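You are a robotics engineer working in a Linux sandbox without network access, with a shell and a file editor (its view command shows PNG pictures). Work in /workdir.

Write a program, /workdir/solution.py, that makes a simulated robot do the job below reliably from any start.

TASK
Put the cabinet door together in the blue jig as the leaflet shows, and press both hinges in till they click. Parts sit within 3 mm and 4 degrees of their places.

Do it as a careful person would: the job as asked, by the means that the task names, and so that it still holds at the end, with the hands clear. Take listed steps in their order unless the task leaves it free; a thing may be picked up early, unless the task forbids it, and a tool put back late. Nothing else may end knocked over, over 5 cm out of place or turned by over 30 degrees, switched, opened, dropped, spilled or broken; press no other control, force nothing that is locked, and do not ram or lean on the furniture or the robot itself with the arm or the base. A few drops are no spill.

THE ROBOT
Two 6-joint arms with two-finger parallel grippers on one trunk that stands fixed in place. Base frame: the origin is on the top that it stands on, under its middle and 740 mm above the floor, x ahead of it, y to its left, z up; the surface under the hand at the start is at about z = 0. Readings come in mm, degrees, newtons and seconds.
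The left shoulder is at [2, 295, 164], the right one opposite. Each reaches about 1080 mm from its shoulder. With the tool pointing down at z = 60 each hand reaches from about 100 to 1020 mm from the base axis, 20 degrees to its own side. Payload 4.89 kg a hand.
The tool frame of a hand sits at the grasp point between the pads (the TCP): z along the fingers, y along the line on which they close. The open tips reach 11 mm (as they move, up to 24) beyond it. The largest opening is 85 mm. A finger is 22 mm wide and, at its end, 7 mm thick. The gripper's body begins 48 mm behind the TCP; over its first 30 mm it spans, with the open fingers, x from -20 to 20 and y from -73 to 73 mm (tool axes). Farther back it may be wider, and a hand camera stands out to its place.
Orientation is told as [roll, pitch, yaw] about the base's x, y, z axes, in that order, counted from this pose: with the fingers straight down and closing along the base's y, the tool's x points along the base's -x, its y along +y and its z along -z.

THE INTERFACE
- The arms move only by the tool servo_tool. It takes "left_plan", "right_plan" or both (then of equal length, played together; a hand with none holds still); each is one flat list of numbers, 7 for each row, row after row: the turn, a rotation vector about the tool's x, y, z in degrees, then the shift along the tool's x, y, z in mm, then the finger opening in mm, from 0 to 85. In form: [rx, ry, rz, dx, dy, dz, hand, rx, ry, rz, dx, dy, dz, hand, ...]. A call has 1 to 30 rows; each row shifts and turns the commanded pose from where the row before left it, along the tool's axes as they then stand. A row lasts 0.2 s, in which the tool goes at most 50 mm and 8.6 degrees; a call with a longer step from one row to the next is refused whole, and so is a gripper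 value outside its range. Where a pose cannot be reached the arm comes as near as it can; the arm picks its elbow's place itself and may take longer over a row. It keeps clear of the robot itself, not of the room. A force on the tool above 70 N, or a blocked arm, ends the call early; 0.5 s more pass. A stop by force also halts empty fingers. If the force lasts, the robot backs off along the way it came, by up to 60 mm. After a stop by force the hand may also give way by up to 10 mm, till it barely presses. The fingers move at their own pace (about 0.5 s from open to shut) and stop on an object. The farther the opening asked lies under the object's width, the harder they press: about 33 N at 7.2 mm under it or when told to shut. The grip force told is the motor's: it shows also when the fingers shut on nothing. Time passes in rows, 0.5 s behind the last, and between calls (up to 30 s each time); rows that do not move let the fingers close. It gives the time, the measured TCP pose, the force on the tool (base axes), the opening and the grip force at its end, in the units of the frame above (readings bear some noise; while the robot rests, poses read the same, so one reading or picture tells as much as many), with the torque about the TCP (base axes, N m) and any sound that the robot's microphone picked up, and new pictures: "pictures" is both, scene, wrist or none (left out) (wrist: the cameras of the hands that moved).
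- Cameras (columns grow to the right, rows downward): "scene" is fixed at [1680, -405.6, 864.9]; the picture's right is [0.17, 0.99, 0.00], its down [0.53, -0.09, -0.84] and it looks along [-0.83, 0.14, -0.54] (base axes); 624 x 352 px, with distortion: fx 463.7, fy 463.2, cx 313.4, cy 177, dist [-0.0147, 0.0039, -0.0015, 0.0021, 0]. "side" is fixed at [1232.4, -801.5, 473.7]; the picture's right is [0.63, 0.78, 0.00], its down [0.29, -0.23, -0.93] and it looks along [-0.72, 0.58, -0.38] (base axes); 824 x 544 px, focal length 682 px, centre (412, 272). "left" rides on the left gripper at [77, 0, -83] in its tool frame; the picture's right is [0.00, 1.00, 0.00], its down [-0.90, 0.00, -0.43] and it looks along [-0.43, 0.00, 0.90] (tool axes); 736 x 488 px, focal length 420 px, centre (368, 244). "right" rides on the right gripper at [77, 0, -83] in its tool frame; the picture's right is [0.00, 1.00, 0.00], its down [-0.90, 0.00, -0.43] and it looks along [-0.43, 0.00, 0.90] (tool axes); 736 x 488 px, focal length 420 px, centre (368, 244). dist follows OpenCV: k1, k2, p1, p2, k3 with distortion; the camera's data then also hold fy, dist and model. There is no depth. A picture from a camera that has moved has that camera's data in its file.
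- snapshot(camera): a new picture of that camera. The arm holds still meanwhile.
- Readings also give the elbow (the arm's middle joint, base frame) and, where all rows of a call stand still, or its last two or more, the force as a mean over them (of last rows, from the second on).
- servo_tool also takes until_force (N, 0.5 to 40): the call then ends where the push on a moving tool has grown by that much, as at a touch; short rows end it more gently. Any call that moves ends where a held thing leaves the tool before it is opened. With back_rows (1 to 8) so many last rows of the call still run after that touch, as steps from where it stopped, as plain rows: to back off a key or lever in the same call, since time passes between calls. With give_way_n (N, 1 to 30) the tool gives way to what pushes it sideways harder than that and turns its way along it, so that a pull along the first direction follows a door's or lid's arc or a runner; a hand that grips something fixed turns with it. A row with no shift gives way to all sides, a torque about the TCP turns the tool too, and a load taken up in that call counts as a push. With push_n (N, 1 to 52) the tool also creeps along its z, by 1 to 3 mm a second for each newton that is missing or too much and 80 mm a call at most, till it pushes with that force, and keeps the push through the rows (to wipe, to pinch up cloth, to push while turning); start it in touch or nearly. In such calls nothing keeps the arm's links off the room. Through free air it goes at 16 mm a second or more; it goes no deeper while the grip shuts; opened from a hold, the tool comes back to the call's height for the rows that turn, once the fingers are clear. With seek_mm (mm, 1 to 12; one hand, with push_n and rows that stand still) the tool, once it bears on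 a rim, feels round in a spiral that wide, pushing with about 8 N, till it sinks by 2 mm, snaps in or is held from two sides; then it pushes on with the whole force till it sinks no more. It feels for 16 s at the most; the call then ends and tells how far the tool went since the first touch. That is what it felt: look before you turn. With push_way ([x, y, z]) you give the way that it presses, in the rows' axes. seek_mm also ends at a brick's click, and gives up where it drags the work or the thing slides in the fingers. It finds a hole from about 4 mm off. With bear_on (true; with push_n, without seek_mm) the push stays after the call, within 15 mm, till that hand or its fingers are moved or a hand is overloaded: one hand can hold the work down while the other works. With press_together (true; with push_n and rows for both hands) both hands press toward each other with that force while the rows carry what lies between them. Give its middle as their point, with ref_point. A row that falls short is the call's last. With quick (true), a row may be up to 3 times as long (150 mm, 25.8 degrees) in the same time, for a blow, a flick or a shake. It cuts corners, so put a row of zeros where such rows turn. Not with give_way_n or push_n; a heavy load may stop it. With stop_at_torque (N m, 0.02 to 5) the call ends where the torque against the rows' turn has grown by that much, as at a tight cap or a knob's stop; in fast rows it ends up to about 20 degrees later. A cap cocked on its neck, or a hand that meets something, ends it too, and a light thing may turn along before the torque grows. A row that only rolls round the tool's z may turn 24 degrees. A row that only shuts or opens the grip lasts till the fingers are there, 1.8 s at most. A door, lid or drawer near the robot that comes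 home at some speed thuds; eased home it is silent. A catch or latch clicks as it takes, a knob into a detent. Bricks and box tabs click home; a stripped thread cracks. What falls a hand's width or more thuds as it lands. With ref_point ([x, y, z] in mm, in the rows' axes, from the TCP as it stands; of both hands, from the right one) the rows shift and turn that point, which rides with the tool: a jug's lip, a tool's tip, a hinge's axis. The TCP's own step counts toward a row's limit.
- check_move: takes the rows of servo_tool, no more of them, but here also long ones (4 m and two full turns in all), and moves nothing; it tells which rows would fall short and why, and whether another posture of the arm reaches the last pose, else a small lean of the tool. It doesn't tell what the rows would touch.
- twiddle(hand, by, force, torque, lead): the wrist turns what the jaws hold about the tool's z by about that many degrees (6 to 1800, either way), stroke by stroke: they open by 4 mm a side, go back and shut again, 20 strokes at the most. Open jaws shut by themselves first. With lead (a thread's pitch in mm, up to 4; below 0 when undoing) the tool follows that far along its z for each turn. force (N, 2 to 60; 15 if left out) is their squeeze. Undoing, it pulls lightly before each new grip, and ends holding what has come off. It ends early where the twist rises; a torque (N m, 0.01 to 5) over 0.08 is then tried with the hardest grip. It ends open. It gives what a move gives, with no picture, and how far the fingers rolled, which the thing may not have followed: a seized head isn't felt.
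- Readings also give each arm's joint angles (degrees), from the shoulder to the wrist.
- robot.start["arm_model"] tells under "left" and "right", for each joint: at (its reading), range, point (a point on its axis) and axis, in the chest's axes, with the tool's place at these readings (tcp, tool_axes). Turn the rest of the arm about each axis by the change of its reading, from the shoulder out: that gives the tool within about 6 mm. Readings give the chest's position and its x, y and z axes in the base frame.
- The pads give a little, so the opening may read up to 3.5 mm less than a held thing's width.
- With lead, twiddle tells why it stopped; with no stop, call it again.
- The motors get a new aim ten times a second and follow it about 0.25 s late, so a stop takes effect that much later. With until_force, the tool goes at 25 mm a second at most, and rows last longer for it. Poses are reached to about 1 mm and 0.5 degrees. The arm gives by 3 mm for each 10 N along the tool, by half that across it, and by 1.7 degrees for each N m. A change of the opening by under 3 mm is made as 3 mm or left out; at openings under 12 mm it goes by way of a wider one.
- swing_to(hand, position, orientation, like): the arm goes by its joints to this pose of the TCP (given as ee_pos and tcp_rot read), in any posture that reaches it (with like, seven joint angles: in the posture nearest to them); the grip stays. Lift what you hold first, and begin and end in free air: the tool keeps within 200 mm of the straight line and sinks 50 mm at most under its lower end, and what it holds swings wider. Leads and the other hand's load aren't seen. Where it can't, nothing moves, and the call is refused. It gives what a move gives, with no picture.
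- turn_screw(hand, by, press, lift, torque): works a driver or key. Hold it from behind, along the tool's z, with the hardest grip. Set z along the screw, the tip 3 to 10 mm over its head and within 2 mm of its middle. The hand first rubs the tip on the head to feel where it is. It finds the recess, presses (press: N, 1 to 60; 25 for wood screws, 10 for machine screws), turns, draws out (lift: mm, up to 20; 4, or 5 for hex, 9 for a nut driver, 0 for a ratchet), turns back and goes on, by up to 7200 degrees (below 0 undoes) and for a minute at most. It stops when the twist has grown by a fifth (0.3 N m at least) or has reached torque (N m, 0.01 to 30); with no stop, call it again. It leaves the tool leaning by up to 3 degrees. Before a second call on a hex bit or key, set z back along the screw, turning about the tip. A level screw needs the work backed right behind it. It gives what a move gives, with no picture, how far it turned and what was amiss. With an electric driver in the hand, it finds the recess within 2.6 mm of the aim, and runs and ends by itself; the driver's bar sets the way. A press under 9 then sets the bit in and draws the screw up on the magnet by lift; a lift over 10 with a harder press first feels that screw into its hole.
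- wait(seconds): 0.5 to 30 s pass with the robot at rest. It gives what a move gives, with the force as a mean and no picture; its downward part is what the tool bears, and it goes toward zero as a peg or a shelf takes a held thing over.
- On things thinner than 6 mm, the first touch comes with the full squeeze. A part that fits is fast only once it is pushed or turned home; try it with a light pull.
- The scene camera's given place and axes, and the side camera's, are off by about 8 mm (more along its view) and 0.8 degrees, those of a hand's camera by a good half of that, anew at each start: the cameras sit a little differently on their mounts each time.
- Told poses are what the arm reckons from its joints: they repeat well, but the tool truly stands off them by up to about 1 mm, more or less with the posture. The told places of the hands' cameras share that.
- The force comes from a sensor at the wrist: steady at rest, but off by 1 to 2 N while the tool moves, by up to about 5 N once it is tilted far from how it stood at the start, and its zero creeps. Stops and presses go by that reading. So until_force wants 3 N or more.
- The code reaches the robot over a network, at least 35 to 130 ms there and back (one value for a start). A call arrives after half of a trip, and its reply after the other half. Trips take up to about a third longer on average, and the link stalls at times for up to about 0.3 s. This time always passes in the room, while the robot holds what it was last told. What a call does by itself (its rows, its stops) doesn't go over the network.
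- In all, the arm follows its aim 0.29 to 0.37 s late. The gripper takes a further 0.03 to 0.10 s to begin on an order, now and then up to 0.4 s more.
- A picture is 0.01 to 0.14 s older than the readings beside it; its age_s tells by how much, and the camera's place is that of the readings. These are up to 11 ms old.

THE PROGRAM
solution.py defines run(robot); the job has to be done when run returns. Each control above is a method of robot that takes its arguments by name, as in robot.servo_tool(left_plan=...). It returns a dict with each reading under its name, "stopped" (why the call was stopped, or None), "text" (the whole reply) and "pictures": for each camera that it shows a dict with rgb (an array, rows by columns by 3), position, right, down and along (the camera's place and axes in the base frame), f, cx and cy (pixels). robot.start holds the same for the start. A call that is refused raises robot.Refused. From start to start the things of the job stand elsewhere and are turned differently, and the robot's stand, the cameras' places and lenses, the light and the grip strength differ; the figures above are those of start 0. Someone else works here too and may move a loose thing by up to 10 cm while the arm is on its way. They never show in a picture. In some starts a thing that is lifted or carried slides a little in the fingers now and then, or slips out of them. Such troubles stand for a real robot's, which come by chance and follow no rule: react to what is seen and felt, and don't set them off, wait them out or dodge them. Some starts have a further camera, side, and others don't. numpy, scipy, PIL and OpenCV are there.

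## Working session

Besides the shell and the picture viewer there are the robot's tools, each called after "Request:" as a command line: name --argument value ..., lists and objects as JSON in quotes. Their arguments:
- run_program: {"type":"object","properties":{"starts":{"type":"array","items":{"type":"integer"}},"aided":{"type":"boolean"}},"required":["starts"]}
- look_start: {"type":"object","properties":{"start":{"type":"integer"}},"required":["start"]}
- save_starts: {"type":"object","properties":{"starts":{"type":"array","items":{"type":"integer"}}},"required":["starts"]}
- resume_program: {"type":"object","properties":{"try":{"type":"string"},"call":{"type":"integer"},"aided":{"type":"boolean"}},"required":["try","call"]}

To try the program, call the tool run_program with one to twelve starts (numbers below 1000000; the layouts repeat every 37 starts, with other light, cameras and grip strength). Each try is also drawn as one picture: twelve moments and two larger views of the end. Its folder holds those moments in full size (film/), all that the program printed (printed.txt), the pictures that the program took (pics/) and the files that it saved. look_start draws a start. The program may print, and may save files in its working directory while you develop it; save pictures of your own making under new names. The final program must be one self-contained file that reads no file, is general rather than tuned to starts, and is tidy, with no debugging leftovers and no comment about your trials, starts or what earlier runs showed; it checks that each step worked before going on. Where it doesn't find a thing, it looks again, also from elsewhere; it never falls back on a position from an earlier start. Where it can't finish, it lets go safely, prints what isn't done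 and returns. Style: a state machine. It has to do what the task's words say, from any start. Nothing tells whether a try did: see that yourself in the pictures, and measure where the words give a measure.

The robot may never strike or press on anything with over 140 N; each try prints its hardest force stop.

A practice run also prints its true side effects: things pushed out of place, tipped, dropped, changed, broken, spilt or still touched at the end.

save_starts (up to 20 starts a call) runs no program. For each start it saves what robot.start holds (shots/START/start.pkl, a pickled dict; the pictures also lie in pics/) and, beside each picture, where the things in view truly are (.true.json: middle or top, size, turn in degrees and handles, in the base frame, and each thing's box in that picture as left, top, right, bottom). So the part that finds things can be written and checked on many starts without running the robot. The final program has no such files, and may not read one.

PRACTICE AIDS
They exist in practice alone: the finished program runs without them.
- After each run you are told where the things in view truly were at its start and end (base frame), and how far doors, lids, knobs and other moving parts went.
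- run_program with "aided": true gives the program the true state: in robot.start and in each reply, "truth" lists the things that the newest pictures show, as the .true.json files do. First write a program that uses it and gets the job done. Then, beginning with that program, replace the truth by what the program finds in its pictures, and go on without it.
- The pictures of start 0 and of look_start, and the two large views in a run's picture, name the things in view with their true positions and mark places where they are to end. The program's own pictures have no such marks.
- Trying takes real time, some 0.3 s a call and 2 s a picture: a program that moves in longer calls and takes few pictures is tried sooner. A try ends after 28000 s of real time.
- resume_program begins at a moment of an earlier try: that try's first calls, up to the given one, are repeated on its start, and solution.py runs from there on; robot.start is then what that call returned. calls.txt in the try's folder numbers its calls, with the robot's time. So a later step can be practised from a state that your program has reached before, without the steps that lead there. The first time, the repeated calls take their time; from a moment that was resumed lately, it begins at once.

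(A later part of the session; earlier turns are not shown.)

```bash
cd /workdir && sed -n 520,800p src/p7_job.py
```

```text
                if self.grip:
                    grip = self.grip  #D
                    note('plan', arm.hand, self.then.__name__, grip.merits, grip.openings, grip.tools[:3, 3], grip.tools[:3, 2], grip.tools[:3, 0], to_step(inv(cell.kit.pose) @ grip.goal[0]), to_step(grip.lean)[3:])  #D
                    self.worker = arm
                    return True
        return False

    def options(self):
        """What can be done with the part, the best first: its next place, the state after its
        carrying, the function that picks the grips for that, and the goals that this is given."""
        part = self.part
        goals = self.goals(self.target) if self.target else []
        places = [self.target, *self.free_stands()] if self.target else self.free_stands() * (part.kind == 'panel')
        for place in places[::-1] if scooping(part) else places:
            yield place, self.line_up, placeable, self.goals(place)
        yield None, self.lay_down, layable, goals
        yield self.target, self.hand_over, passable, goals

    def take(self):
        cell, arm, part, grip = self.cell, self.worker, self.part, self.grip
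        tool, lifted = grip.way(part)
        arm.grip(grip.openings)
        arm.travel(tool @ shift(0, 0, -BACKING[-1]))
        if not (self.is_there(part, [cell.view(arm.hand)]) or (grip.sink and part.support > 0.4)):
            return self.retake(f'the {part.kind} has moved')
        if not arm.feel(tool, 8, 3) or not (self.is_there(part, [cell.view(arm.hand)]) or part.support > 0.4):
            note('not arrived', arm.stopped, to_step(inv(tool) @ arm.tool))  #D
            arm.slide(tool @ shift(0, 0, -BACKING[-1]))
            return self.retake(f'the fingers do not get round the {part.kind}')
        arm.settle(tool)
        arm.grip(0)
        note('gripped', arm.opening, arm.reading('ft_force'), to_step(inv(tool) @ arm.tool))  #D
        if grip.sink: cell.view(arm.hand)  #D
        if not -4 < arm.opening - grip.width < 2 + grip.sink / 4:
            arm.grip(max(grip.openings, arm.opening + 6))
            arm.withdraw()
            return self.retake(f'the fingers do not close on the {part.kind}')
        arm.held, arm.grasp = part, inv(arm.tool) @ part.pose @ grip.lean
        arm.width = min(arm.opening, grip.width + 1)
        if self.watcher.held:
            self.watcher.let_go()
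            cell.park(self.watcher)
        elif not arm.feel(lifted @ inv(tool) @ arm.aim, 20, 4):
            arm.slide(tool, 3)
            arm.let_go()
            raise Trouble(f'the {part.kind} does not come free')
        if grip.sink: cell.view(arm.hand), note('scooped', arm.opening)  #D
        return self.carry

    def retake(self, reason):
        """The state with which a failed taking begins again."""
        if not self.watcher.held:
            return self.again(self.locate, reason)
        self.swap()
        return self.again(self.hand_over, reason)

    def carry(self):
        T, gates = self.grip.goal
        self.worker.travel(shift(gates[0]) @ T @ inv(self.worker.grasp))
        self.setbacks = 0
        return self.then

    def hand_over(self):
        """The watching hand takes the part from the working one, and goes on with it."""
        self.measure(2)
        self.worker.settle(self.grip.goal[0] @ inv(self.worker.grasp))
        self.swap()
        self.then = self.line_up
        return self.take

    def lay_down(self):
        arm = self.worker
        arm.feel(shift(0, 0, -LIFT - 8) @ arm.aim, 4, 3)
        note('laid', to_step(inv(self.grip.goal[0]) @ self.part.pose), arm.stopped)  #D
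        arm.let_go()
        self.part.pose = self.grip.goal[0]
        return self.choose

    def line_up(self):
        """Takes the part through the gates, and measures it at each."""
        cell, arm, part, place = self.cell, self.worker, self.part, self.place
        self.alike = self.nearest_alike(part, place)
        for offsets in (place.gates, [place.hover]):
            stations = [self.tool_at(offset) for offset in (*place.gates, np.zeros(3))]
            self.measure(1, self.front, [*stations[1:], stations[-1] @ shift(0, 0, -BACKING[-1])])
            with arm.alone():
                stations = [self.tool_at(offset)[None] for offset in (*place.gates, np.zeros(3))]
                if room(cell.space(arm, None, [part], NO_LOAD), stations, -1.5, 0)[0] < -1.5:
                    raise Trouble(f'the {part.kind} has slid too far in the fingers')
            if not self.trail:
                arm.tare()
            for offset in offsets:
                if not arm.feel(self.tool_at(offset), 5, 3):
                    self.retrace()
                    return self.again(self.line_up, f'the {part.kind} meets something on its way')
                self.trail.append(arm.aim)
            note('gate', self.off())  #D
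        return self.insert

    def insert(self):
        arm, place, R = self.worker, self.place, self.cell.kit.pose[:3, :3]
        slant = SLANT * (place is self.panel)
        narrow = X if place in (self.lower, *self.hinges) else Y
        arm.steer(self.tool_at(place.hover, slant), moved(arm.grasp, self.front).mean(0), R @ narrow)
        note('steered', self.off())  #D
        self.trail.append(arm.aim)
        if place is self.lower:
            self.thread()
        is_in = not slant or self.lead(108.5, True)
        if slant and is_in:
            self.trail.append(arm.aim)
            arm.nudge(self.tool_at(self.offset) @ inv(self.tool_at(self.offset, slant)))
        if not (is_in and self.lead(place.short)):
            self.retrace()
            return self.again(self.line_up, f'the {self.part.kind} does not go home')
        self.trail = []
        return self.release

    def release(self):
        """Lets go of the part, and looks whether it stays."""
        cell, part, place = self.cell, self.part, self.place
        unguided = ~np.any([place.way, *(axis for _, axis in place.mouths)], 0)
        part.pose = shift(cell.kit.pose[:3, :3] @ (unguided * self.offset - place.short * place.way)) @ self.goal(place)
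        part.slack, place.part = SETTLED, part if place is self.target else None
        self.alike = np.eye(4)  #D
        self.worker.let_go()
        views = [cell.view(hand) for hand in HANDS]
        self.fit_door(views, [] if place.part else [part])
        note('released', self.off(), part.support)  #D
        shot(self.cell, views, 'released', self.part)  #D
        if part.support < 0.5 or not self.sits(part, place):
            raise Trouble(f'the {part.kind} has not stayed in its place')
        cell.park(self.watcher)
        return self.choose if place.part or self.in_doubt or not self.target else self.locate

    def press(self):
        """Squeezes a hinge's wing and the stile between the fingers till the hinge clicks."""
        cell, arm = self.cell, self.worker
        place = next(place for place in self.hinges if place.part and not place.clicked)
        tools = pliers(cell, arm, place.part, self.goal(place))
        if not len(tools):
            raise Trouble('the fingers do not get at the hinge')
        tool = tools[self.setbacks % len(tools)]
        arm.grip(PLIERS_OPENING)
        arm.travel(tool @ shift(0, 0, -BACKING[-1]))
        if arm.feel(tool, 6, 3):
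            arm.tare()
            for opening in (24, 20, 0, 0):
                arm.grip(opening)
                arm.nudge(shift(tool[:3, 1] * (arm.felt[0] @ tool[:3, 1]) / 8))
                note('squeeze', arm.opening, arm.reading('gripper_force'), arm.felt[0], cell.clicks)  #D
            place.clicked = cell.clicks > sum(hinge.clicked for hinge in self.hinges)
            arm.grip(PLIERS_OPENING)
        arm.withdraw()
        if not place.clicked:
            return self.again(self.press, 'the hinge does not click')
        place.part.pose = self.goal(place)
        return self.choose

    def check(self):
        """Looks at the finished door."""
        views = self.look_round(DOOR_VIEWS)
        self.review_door(views)
        shot(self.cell, views, 'check')  #D
        [tell(self.cell, p) for p in self.cell.parts]  #D
        if not all(place.part for place in self.places):
            raise Trouble('the door is not as it should be')
        if abs(self.top_offset) > 1.5:
            return self.again(self.centre, 'the bored stile stands off the middle')
        return None

    def centre(self):
        """Slides the bored stile along the tenons to the middle of the door."""
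        cell, arm, stile = self.cell, self.worker, self.upper.part
        cell.park(self.watcher)
        grips = ranked(takeable(cell, arm, stile, GRIPS[stile.kind][:1]))
        if not grips:
            raise Trouble('the fingers do not get at the bored stile')
        tool, change = stile.pose @ grips[0].tools, shift(-self.top_offset * cell.kit.pose[:3, 0])
        arm.grip(grips[0].openings)
        arm.travel(tool @ shift(0, 0, -BACKING[-1]))
        if arm.feel(tool, 8, 3):
            arm.settle(tool)
            arm.grip(0)
            arm.nudge(change)
            note('centred', self.top_offset, arm.felt[0])  #D
            self.move_top(change)
        arm.let_go()
        return self.check

    def recover(self):
        """After a step that went wrong: frees the hands, so that everything can be looked at anew."""
        cell, self.in_doubt = self.cell, True
        if self.watcher.held:
            self.swap()
        for arm in (self.watcher, self.worker):
            if not arm.held and cell.space(arm).clearance(arm.joints)[0] < 15:
                arm.grip(arm.opening + 14)
                arm.withdraw()
        with contextlib.suppress(Trouble):
            cell.park(self.watcher)
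        if not self.worker.held:
            self.trail = []
            return self.survey
        self.retrace()
        return self.set_aside

    def set_aside(self):
        """Finds a way to be rid of the held part: to put it down, to hand it over, or to put it back."""
        cell, arm, part = self.cell, self.worker, self.part
        held = [Grips(self.grip.axis, arm.width, inv(arm.grasp)[None], np.zeros(1), np.zeros(1))]
        options = [(self.clips, self.line_up, placeable, self.goals(self.clips))] * (self.clips in self.free_stands())
        options += [(None, self.lay_down, layable, []),
                    (self.target, self.hand_over, passable, self.goals(self.target) if self.target else []),
                    (None, self.lay_down, placeable, [(self.origin, [LIFT * Z])])]
        for self.place, self.then, able, goals in options:
            for self.grip in ranked(able(cell, arm, part, held, goals))[:10]:
                T, gates = self.grip.goal
                if cell.space(arm).route(arm.tool, shift(gates[0]) @ T @ self.grip.tools) is not None:
                    return self.carry
        raise Trouble(f'no place is found to put the {part.kind} down')

    def finish(self):
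        """Lets go safely, takes the hands clear, and tells what is not done."""
        for arm in self.cell.arms.values():
            with contextlib.suppress(Trouble):
                if arm.held:
                    arm.feel(shift(0, 0, -arm.tool[2, 3]) @ arm.aim, 4, 4)
                    arm.let_go()
            with contextlib.suppress(Trouble):
                self.cell.park(arm)
        for place in self.places:
            if not (place.part and self.sits(place.part, place, 3)):
                print(f'Not done: a {place.kind} is not in its place.')
            elif place in self.hinges and not place.clicked:
                print('Not done: a hinge has not clicked.')


MOST_TROUBLES = 9


def run(robot):
    Job(robot).run()
```

```bash
cd /workdir && cat src/p3_robot.py src/p5_arm.py
```

```text
# ---------------------------------------------------------------- the robot's build

HANDS = ('left', 'right')
DOWN = np.diag([-1.0, 1, -1, 1])
MIRROR = np.diag([1.0, -1, 1, 1])
CAMERA = axes((-0.4288, 0, 0.9034), Y, (77, 0, -83))
UPPER_ARM, FOREARM, SIDESTEP, WRIST, TOOL = 425.0, 392.0, 134.0, 100.0, 242.0
# Joint ranges, narrowed to one posture that stays off the singular ones.
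JOINT_LOW = np.array([-120, -60, 6, -64, 12, -173.0])
JOINT_HIGH = np.array([120, 108, 160, 254, 168, 173.0])
JOINT_SPARE = np.array([4, 4, 8, 4, 4, 5.0])    # what a pose to work in keeps from their ends
PARKED = {'left': shift(400, 440, 400) @ DOWN, 'right': shift(400, -440, 400) @ DOWN}
NO_LOAD = np.zeros((0, 3))
TRUNK = np.array([(0, 0, z, 75.0) for z in range(0, 900, 60)])


def tip_reach(opening):
    """How far the finger tips stand beyond the TCP."""
    return np.sqrt(57.15 ** 2 - (opening / 2 - 5.2) ** 2) - 32.7


def gripper_clouds(opening):
    y, z = opening / 2, tip_reach(opening)
    clouds = [prism(0, (-19, 19), [(-20, -48), (20, -48), (44, -82), (38, -102), (-38, -102), (-44, -82)])]
    for s in SIDES:
        clouds += [box((-11, 11), (s * y, s * (y + 7.3)), (z - 37.5, z)),
                   box((-8, 8), (s * (y + 7), s * (y + 13.5)), (z - 38, z - 6)),
                   prism(0, (-19, 19), [(s * (y + 1), z - 38), (s * (y + 14), z - 38), (s * (y + 32), z - 45),
                                        (s * (65 + opening / 10), -72), (s * 40, -88), (s * 7, -80)])]
    return clouds


def gripper_balls(opening):
    """Balls (place, radius) that fill the gripper and its camera, in the tool's frame."""
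    y, z = opening / 2, tip_reach(opening)
    balls = [(0, 0, -h, 42) for h in (120, 150, 180)] + [(84, 0, -99, 24), (55, 0, -114, 13), (-41, 0, -101, 28)]
    for s in SIDES:
        balls += [(x, s * (y + 3.6), z - h, 3.7) for x in (-7.5, 0, 7.5) for h in (3.3, 9, 16, 24, 33)]
        balls += [(x, s * (y + 9.5), z - h, 4.3) for x in (-4, 4) for h in (10, 17, 24, 31)]
        inner = np.linspace((y + 7.5, z - 44), (13, -72), 4)
        outer = np.linspace((y + 23, z - 51), (57 + opening / 10, -70), 4)
        balls += [(x, s * a, b, 8.5) for x in (-11, 11) for a, b in np.vstack([inner, outer])]
        balls += [(0, s * 8, -66, 19), (0, s * 30, -84, 21)]
    return np.array(balls, float)


class Linkage:
    """The kinematics of one arm; the left one is the right one's mirror image."""

    def __init__(self, hand, start):
        self.flip = MIRROR if hand == 'left' else np.eye(4)
        foot = np.add(start['chest position'], start['arm_model'][hand]['point'][0])
        self.base = self.flip[:3, :3] @ foot

    def _frames(self, q):
        q = np.atleast_2d(q)
        turret = shift(self.base) @ turn(Z, q[:, 0])
        upper = turret @ turn(Y, q[:, 1])
        fore = upper @ shift(0, 0, UPPER_ARM) @ turn(Y, q[:, 2])
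        wrist = fore @ shift(0, SIDESTEP, FOREARM) @ turn(Y, -q[:, 3])
        tool = wrist @ shift(WRIST, 0, 0) @ turn(X, 90 - q[:, 4]) @ turn(Z, -q[:, 5]) @ DOWN @ shift(0, 0, TOOL)
        return turret, upper, fore, wrist, tool

    def tool(self, q):
        return self.flip @ self._frames(q)[-1] @ self.flip

    def balls(self, q):
        """Balls that fill the links: foot 4, upper arm 10, forearm 13, wrist 8."""
        links = ([(0, 0, -110, 70), (0, 0, -50, 66), (0, 0, 15, 66), (0, 70, 0, 64)],
                 [(0, 138, h, 50) for h in range(70, 360, 56)]
                 + [(0, 150, 0, 70), (0, 150, UPPER_ARM, 70), (0, 80, UPPER_ARM, 62), (0, 20, UPPER_ARM, 62)],
                 [(0, 7, h, 44) for h in range(55, 360, 38)] + [(0, -22, FOREARM, 48)]
                 + [(0, y, FOREARM, 62) for y in (15, 55, 95)],
                 [(x, 0, 0, 46) for x in (-25, 10, 45, 75)],
                 [(0, 0, -h, 45) for h in (210, 240, 260, 275)])
        rows = []
        for T, link in zip(self._frames(q), map(np.array, links)):
            places = moved(self.flip @ T, link[:, :3])
            rows.append(np.concatenate([places, np.broadcast_to(link[:, 3:], places.shape[:2] + (1,))], -1))
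        return np.concatenate(rows, 1)

    def joints(self, T, spare=0):
        """Joint angles for tool poses; a row of NaN where there are none."""
        T = (self.flip @ T @ self.flip).reshape(-1, 4, 4)
        w = T[:, :3, 3] - TOOL * T[:, :3, 2] - self.base
        with np.errstate(invalid='ignore'):
            reach = np.hypot(w[:, 0], w[:, 1])
            q0 = np.arctan2(w[:, 1], w[:, 0]) - np.arcsin(SIDESTEP / reach)
            M = turn(Z, -np.degrees(np.nan_to_num(q0))) @ T @ DOWN
            pitch = np.arctan2(M[:, 0, 2], M[:, 2, 2])
            x = np.sqrt(reach ** 2 - SIDESTEP ** 2) - WRIST * np.cos(pitch)
            z = w[:, 2] + WRIST * np.sin(pitch)
            q2 = np.arccos((x * x + z * z - UPPER_ARM ** 2 - FOREARM ** 2) / (2 * UPPER_ARM * FOREARM))
            q1 = np.arctan2(x, z) - np.arctan2(FOREARM * np.sin(q2), UPPER_ARM + FOREARM * np.cos(q2))
            q = np.degrees(np.c_[q0, q1, q2, q1 + q2 - pitch, np.arccos(np.clip(-M[:, 1, 2], -1, 1)),
                                 -np.arctan2(M[:, 1, 0], M[:, 1, 1])])
        q[:, 3] = (q[:, 3] + 90) % 360 - 90
        q[~((q >= JOINT_LOW + spare) & (q <= JOINT_HIGH - spare)).all(1)] = np.nan
        return q


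def ball_gap(a, b):
    """The least gap between two sets of balls, for each row of the first."""
    apart = np.linalg.norm(a[..., :, None, :3] - b[..., None, :, :3], axis=-1)
    return (apart - a[..., :, None, 3] - b[..., None, :, 3]).min((-1, -2))


class Space:
    """The room that one arm has among the things and beside the other arm."""

    MARGIN = 12.0           # what a way keeps from everything, but near a tight end
    LINK_MARGIN = 6.0       # what the links keep on top of that
    BRINK = -140.0          # a load's middle keeps behind this y of the kit, so that it can't fall off the table

    def __init__(self, linkage, solids, mate, opening, load, kit):
        self.linkage, self.solids, self.kit, self.load = linkage, solids, kit, load
        hand = gripper_balls(opening)
        self.ridden = np.vstack([hand, np.c_[load, np.zeros(len(load))]])
        self.coarse = np.r_[4:41, 41:35 + len(self.ridden):4]
        radii = np.r_[linkage.balls(np.zeros(6))[0, :, 3], self.ridden[:, 3]][self.coarse, None]
        self.neighbour = np.vstack([mate, TRUNK])[:, :3]
        self.reach = np.c_[radii + mate[:, 3] + 16 * (np.maximum(radii, mate[:, 3]) > 43), radii + TRUNK[:, 3]]

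    def gaps(self, q):
        """For each row of joint angles: the gaps between the arm's balls and the things, and last the
        least gap within the robot and that of the load to the brink; -99 for a row of NaN."""
        q = np.atleast_2d(q)
        gaps, valid = np.full((len(q), 33 + len(self.ridden)), -99.0), ~np.isnan(q).any(1)
        if not valid.any():
            return gaps
        links, T = self.linkage.balls(q[valid]), self.linkage.tool(q[valid])
        hand = np.concatenate([moved(T, self.ridden[:, :3]), np.tile(self.ridden[:, 3:], (len(T), 1, 1))], -1)
        free = np.concatenate([links[:, 4:] + [0, 0, 0, self.LINK_MARGIN], hand], 1)
        coarse = np.concatenate([links, hand], 1)[:, self.coarse]
        apart = [(cdist(balls[:, :3], self.neighbour) - reach).min(1) for balls, reach in zip(coarse.swapaxes(0, 1), self.reach)]
        robot = np.min([*apart, ball_gap(coarse[:, 18:], links[:, :14]) - 12, ball_gap(coarse[:, 30:], links[:, 14:23])], 0)
        brink = np.full(len(T), 99.0)
        if len(self.load):
            brink = moved(inv(self.kit) @ T, self.load.mean(0)[None])[:, 0, 1] - self.BRINK
        gaps[valid] = np.c_[self.solids.distance(free[..., :3]) - free[..., 3], np.where(robot > 22, 99, robot - 22), brink]
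        return gaps

    def clearance(self, q):
        """The least gap to anything for each row of joint angles."""
        return self.gaps(q)[:, :-1].min(1)

    def line(self, A, B):
        """Joint angles along the tool's straight way from A to B, or None."""
        distance, angle = gap(A, B)
        q = self.linkage.joints(between(A, B, np.linspace(0, 1, 2 + int(max(distance / 6, angle / 2)))))
        return None if np.isnan(q).any() or abs(np.diff(q, axis=0)).max() > 20 else q

    @staticmethod
    def sweep(a, b):
        return np.linspace(a, b, 2 + int(np.max(abs(b - a) / [0.7, 0.7, 0.8, 2, 2, 4])))

    def is_free(self, leg, first=MARGIN, last=MARGIN, growth=0.3):
        """Whether a leg keeps the margin, which grows step by step from those given for its ends."""
        if leg is None:
            return False
        grown = growth * np.arange(len(leg))[:, None]
        need = np.minimum(np.minimum(first + grown, last + grown[::-1]), self.MARGIN)
        return all((self.gaps(leg[::stride]) >= need[::stride]).all() for stride in (8, 1))

    def crossings(self, A, B):
        """Ways from A to B: straight, straight with the wrist unwinding, and by the joints."""
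        yield self.line(A, B)
        a, b = self.linkage.joints(np.stack([A, B]))
        if not np.isnan(a + b).any():
            sweep = self.sweep(a, b)
            T = self.linkage.tool(sweep)
            T[:, :3, 3] = np.linspace(A[:3, 3], B[:3, 3], len(T))
            q = self.linkage.joints(T)
            if not np.isnan(q).any() and abs(np.diff(q, axis=0)).max() < 20:
                yield q
            yield sweep

    def route(self, A, B, tries=1):
        """The legs of a free way between two tool poses, as low as it can be, or None."""
        ends = self.linkage.joints(np.stack([A, B]), -2 * JOINT_SPARE).clip(JOINT_LOW + 0.1, JOINT_HIGH - 0.1)
        if np.isnan(ends).any():
            return None
        A, B = self.linkage.tool(ends)
        gaps = self.gaps(ends) - 1
        first, last = np.minimum(gaps, np.maximum(gaps.min(1, keepdims=True), 5))
        low, high = sorted([A[2, 3], B[2, 3]])
        for level in [0] + [z for z in np.arange(low + 15, 460, 25) if z > high - 200]:
            over_a, over_b = (shift(0, 0, max(level - T[2, 3], 0)) @ T for T in (A, B))
            up, down = self.line(A, over_a), self.line(over_b, B)
            if self.is_free(up, first, first, 0) and self.is_free(down, last, last, 0):
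                needs = [np.r_[np.full(len(end) - 2, self.MARGIN), end[-2:]] if len(leg) > 2 else end
                         for leg, end in ((up, first), (down, last))]
                for across in self.crossings(over_a, over_b):
                    if self.is_free(across, *needs):
                        return [up] * int(level > A[2, 3]) + [across] + [down] * int(level > B[2, 3])
        return next(filter(None, (self.wander(*ends, first, last) for _ in range(tries))), None)

    def wander(self, a, b, first, last):
        """The legs of a free way by the joints over one or two random stops, or None."""
        middle = (a + b) / 2 - [0, 12, 5, 0, 0, 0]
        stops = np.clip(middle + RNG.normal(size=(150, 6)) * [22, 18, 22, 35, 25, 50], JOINT_LOW, JOINT_HIGH)
        stops = stops[self.gaps(stops).min(1) > self.MARGIN + 5]
        stops = stops[np.argsort((abs(stops - a) + abs(stops - b)).sum(1))][:40]
        from_a = [q for q in stops if self.is_free(self.sweep(a, q), first)]
        to_b = [q for q in stops if self.is_free(self.sweep(q, b), last=last)]
        pairs = sorted(itertools.product(from_a, to_b), key=lambda pair: abs(pair[0] - pair[1]).sum())
        for p, q in pairs[:30]:
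            if self.is_free(self.sweep(p, q)):
                return [self.sweep(a, p)] + [self.sweep(p, q)] * (p is not q) + [self.sweep(q, b)]
        return None


# ---------------------------------------------------------------- moving

STIFFNESS = 6.6         # N for each mm that the tool gives sideways
SENSOR = 0.135          # m from the wrist's force sensor to the TCP


class Trouble(Exception):
    """A step did not work."""


class Arm:
    """One arm with its gripper and camera."""

    def __init__(self, cell, hand):
        self.cell, self.hand = cell, hand
        self.linkage = Linkage(hand, cell.robot.start)
        self.aim = self.tool            # the commanded pose
        self.asked = 85.0               # the commanded opening
        self.held = self.grasp = self.width = None      # the part, its pose in the tool's frame, the opening
        self.stopped, self.claims, self.rest = None, (), np.zeros((2, 3))

    def reading(self, name):
        return np.array(self.cell.readings[f'{self.hand}_{name}'], float)

    @property
    def tool(self):
        turned = Rotation.from_euler('xyz', self.reading('tcp_rot'), degrees=True)
        return pose(turned.as_matrix(), self.reading('ee_pos')) @ DOWN

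    @property
    def opening(self):
        return float(np.clip(self.reading('opening'), 0, 85))

    @property
    def felt(self):
        """The force and the torque on the tool beyond those at the last taring."""
        return np.array([self.reading('ft_force'), self.reading('ft_torque')]) - self.rest

    @property
    def joints(self):
        return np.delete(self.reading('joint angles'), 2)

    @property
    def is_parked(self):
        return gap(self.tool, PARKED[self.hand])[0] < 10

    @property
    def mate(self):
        return self.cell.arms[HANDS[self.hand == 'left']]

    def balls(self, T=None):
        """Balls that fill the arm as it stands, or with its tool at this pose."""
        q, T = (self.joints, self.tool) if T is None else (self.linkage.joints(T), T)
        hand = gripper_balls(self.opening)
        links = np.zeros((0, 4)) if np.isnan(q).any() else self.linkage.balls(q)[0]
        return np.vstack([links, np.c_[moved(T, hand[:, :3]), hand[:, 3]]])

    @contextlib.contextmanager
    def supposed(self, *tools):
        """Lets the other arm plan as if this one stood at these tool poses."""
        before, self.claims = self.claims, tools
        try:
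            yield
        finally:
            self.claims = before

    def alone(self):
        """Lets this arm plan as if the other one were parked."""
        return self.mate.supposed(PARKED[self.mate.hand])

    def play(self, poses, **options):
        """One call that leads the commanded pose through these poses, a row for each."""
        chain = np.concatenate([self.aim[None], poses])
        steps = to_step(inv(chain[:-1]) @ chain[1:])
        rows = np.c_[steps[:, 3:], steps[:, :3], np.full(len(steps), self.asked)]
        reply = self.cell.call('servo_tool', **{f'{self.hand}_plan': rows.ravel().tolist()}, **options)
        self.stopped = reply['stopped'] or next((key for key in reply if 'out of reach' in key or 'leant' in key), None)
        self.aim = self.tool if self.stopped else poses[-1]
        if self.stopped and "row's line" in self.stopped:
            line = np.concatenate([between(a, b, np.linspace(0, 1, 21)) for a, b in zip(chain, chain[1:])])
            self.aim = line[np.add(*gap(line, self.tool)).argmin()]
        if self.held:
            self.held.pose = self.tool @ self.grasp
            if self.opening < self.width - 4:
                part, self.width = self.held, self.opening
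                if self.opening < 2.5 or 'left the tool' in str(self.stopped):
                    self.held = part.pose = None
                raise Trouble(f'the {part.kind} slipped in the {self.hand} hand')
        return not self.stopped

    def follow(self, way, pace, turn_pace, **options):
        """Goes through closely spaced poses, easing in and out; the paces are per row."""
        way = np.concatenate([self.aim[None], way])
        distance, angle = gap(way[:-1], way[1:])
        done = np.r_[0, np.cumsum(np.maximum(distance / pace, angle / turn_pace) + 1e-6)]
        legs = int(np.ceil(done[-1] / 25))
        length = done[-1] / legs
        count = int(np.ceil(length)) + (4 if pace > 5 else 0)
        speeds = np.minimum(np.minimum(np.arange(1, count + 1), np.arange(count, 0, -1)), 4 if pace > 5 else 1)
        for leg in range(legs):
            marks = np.interp((leg + np.cumsum(speeds) / speeds.sum()) * length, done, np.arange(len(way)))
            before = np.minimum(marks.astype(int), len(way) - 2)
            poses = np.stack([between(way[i], way[i + 1], m - i) for i, m in zip(before, marks)])
            if not self.play(poses, **options):
                return False
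        return True

    def slide(self, T, pace=10.0, **options):
        """Goes straight to a pose; tells whether it got there unstopped."""
        return self.follow(between(self.aim, T, np.linspace(0, 1, 9)[1:]), pace, min(pace / 2, 6), **options)

    def feel(self, T, force=6.0, pace=2.0):
        """Goes slowly to a pose, stopping at a touch; tells whether it got there."""
        return self.slide(T, pace, until_force=force)

    def nudge(self, change):
        """Moves the commanded pose a short way, by a change in the base frame, and rests to read the force."""
        T = change @ self.aim
        rows = 1 + int(gap(self.aim, T)[0] / 3)
        self.play(between(self.aim, T, np.minimum(np.arange(1, rows + 4) / rows, 1)))

    def tare(self):
        self.play(np.stack([self.aim] * 5))
        self.rest = self.rest + self.felt

    def steer(self, T, point, axis):
        """Brings a point of the tool's frame to where a pose puts it, above all along one axis.

        The arm moves in small jumps, so this takes some tries.  It doesn't fight a touch.
        """
        tries = []
        for _ in range(6):
            off = moved(self.tool, point[None])[0] - moved(T, point[None])[0] - self.felt[0] / STIFFNESS
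            tilt = gap(self.tool, T)[1] / 0.45
            tries.append((max(abs(off @ axis) / 0.3, np.linalg.norm(off) / 1.1, tilt), self.aim))
            if tries[-1][0] < 1:
                return
            self.nudge(T @ inv(self.tool) if tilt > 1 and len(tries) < 3 else shift(-off))
        self.nudge(min(tries, key=lambda one: one[0])[1] @ inv(self.aim))

    def settle(self, T, within=0.9):
        """In free air: takes up what the measured pose is off by."""
        for _ in range(2):
            distance, angle = gap(self.tool, T)
            if distance < within and angle < 0.35:
                return
            self.aim = self.tool
            self.slide(T)

    def grip(self, opening):
        self.asked = float(np.clip(opening, 0, 85))
        self.play(np.stack([self.aim] * 4))

    def let_go(self):
        self.held = None
        self.grip(self.opening + 14)
        self.withdraw()

    def withdraw(self):
        self.feel(self.aim @ shift(0, 0, -BACKING[-1]), 10, 5)

    def travel(self, T, legs=None):
        """Goes to a pose by a free way."""
        legs = legs or self.cell.space(self).route(self.tool, T, 12)
        if not legs:
            raise Trouble(f'no free way for the {self.hand} arm')
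        amiss = shift(T[:3, 3] - self.linkage.tool(legs[-1])[-1, :3, 3])
        for leg in legs:
            if not self.follow(amiss @ self.linkage.tool(leg[1:]), *((28, 6) if self.held else (42, 7.5))):
                raise Trouble(f'the {self.hand} arm did not get through: {self.stopped}')
        self.settle(T, 1.5)


class Cell:
    """The robot and what it knows of the things around it."""

    def __init__(self, robot):
        self.robot, self.readings = robot, robot.start
        self.arms = {hand: Arm(self, hand) for hand in HANDS}
        self.mounts = {hand: np.eye(4) for hand in HANDS}
        self.kit = Thing('kit')
        self.parts = []
        self.unknown = None             # the space of things that are not found yet
        self.clicks = 0

    def call(self, control, **arguments):
        try:
            self.readings = getattr(self.robot, control)(**arguments)
        except self.robot.Refused as refusal:
            raise Trouble(f'{control} was refused: {refusal}')
        self.clicks += any(sound in str(self.readings.get('heard')) for sound in ('snap', 'click'))
        return self.readings

    def things(self, without=()):
        return [self.kit] + [p for p in self.parts if p.pose is not None and p not in without]

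    def space(self, arm, opening=None, without=(), load=None):
        """The room for an arm, with what it holds or with the given points as its load."""
        fixed = (TABLE + LEAFLET_SPACE).at(self.kit.pose)
        if self.unknown:
            fixed = fixed + self.unknown
        if load is None:
            load = moved(arm.grasp, arm.held.shape.feelers) if arm.held else NO_LOAD
        solids = solids_of(self.things((arm.held, *without)), fixed)
        neighbour = np.vstack([arm.mate.balls(T) for T in arm.mate.claims or [None]])
        return Space(arm.linkage, solids, neighbour, arm.opening if opening is None else opening, load, self.kit.pose)

    def blockers(self, camera):
        """The camera's own fingers, in its frame, and balls for the rest of the robot."""
        balls = np.vstack([arm.balls() for arm in self.arms.values() if arm.hand != camera])
        if camera not in HANDS:
            return None, balls
        arm = self.arms[camera]
        fingers = Solids.around(gripper_clouds(arm.opening)).at(inv(CAMERA @ self.mounts[camera]))
        return fingers, np.vstack([balls, arm.balls()[:26]])

    def view(self, camera, picture=None):
        picture = picture or self.robot.snapshot(camera=camera)['pictures'][camera]
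        return View(picture, camera, self.mounts.get(camera, np.eye(4)), *self.blockers(camera))

    def first_view(self, arm, tools):
        """A picture from the first of these tool poses that the arm gets to; None if there is none."""
        space = self.space(arm)
        for T in tools[:6]:
            legs = space.route(arm.tool, T)
            if legs:
                arm.travel(T, legs)
                return self.view(arm.hand)
        return None

    def look_from(self, arm, eye, target, down):
        """A picture from the free pose nearest to the wished one (kit frame)."""
        spread = np.linspace(0.01, 1, 400)[:, None]
        eyes = np.add(eye, RNG.normal(size=(400, 3)) * spread * 70)
        downs = down + RNG.normal(size=(400, 3)) * spread * 0.5
        along = unit(target - eyes)
        tools = self.kit.pose @ axes(along, np.cross(downs, along), eyes) @ inv(CAMERA)
        return self.first_view(arm, tools[self.space(arm).clearance(arm.linkage.joints(tools, JOINT_SPARE)) > 20])

    def look_at(self, arm, thing, count, focus=None, steepest=0.6, earlier=()):
        """Pictures of a thing, each from where it adds most to what the ones before tell about its pose."""
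        views = []
        for _ in range(count):
            view = self.first_view(arm, self.viewpoints(arm, thing, [*earlier, *views], focus, steepest))
            views += [view] if view else []
        return views

    def viewpoints(self, arm, thing, earlier, focus, steepest):
        points = thing.shape.corners if focus is None else focus
        away = unit(RNG.normal(size=(5000, 3)))
        away = away[away[:, 2] > steepest]
        targets = RNG.dirichlet(np.full(len(points), 1.5 / len(points)), len(away)) @ moved(thing.pose, points)
        eyes = targets + away * (205 + RNG.exponential(60, (len(away), 1)))
        cameras = axes(-away, RNG.normal(size=away.shape), eyes) @ turn(X, -9)
        tools = cameras @ inv(CAMERA)
        q = arm.linkage.joints(tools, JOINT_SPARE)
        effort = abs(q - arm.joints) @ [1, 1, 1, 0.5, 0.5, 0.4]
        some = np.argsort(effort)[:900]
        some = some[self.space(arm, 85).clearance(q[some]) > 22]
        some = RNG.permutation(some[:400])[:150]

        solids, like = solids_of(self.things()), self.robot.start['pictures'][arm.hand]
        known = np.diag(FREE ** -2) + sum(view.knowledge(thing, solids) for view in earlier)
        levers = np.concatenate([np.broadcast_to(np.eye(3), (len(points), 3, 3)),
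                                 np.radians(np.cross(points[:, None], np.eye(3)))], 2).reshape(-1, 6)
        fingers, balls = self.blockers(arm.hand)
        costs = []
        for i in some:
            sight = Sight(cameras[i], (like['f'], like['cx'], like['cy']), like['rgb'].shape[1::-1], fingers, balls[:-26])
            doubt = np.linalg.inv(known + sight.knowledge(thing, solids))
            costs.append(np.log(((levers @ doubt) * levers).sum()) + effort[i] / 700)
        return tools[some[np.argsort(costs)]]

    def park(self, arm):
        """Takes an arm out of the other one's way."""
        if not arm.is_parked:
            arm.travel(PARKED[arm.hand])
```

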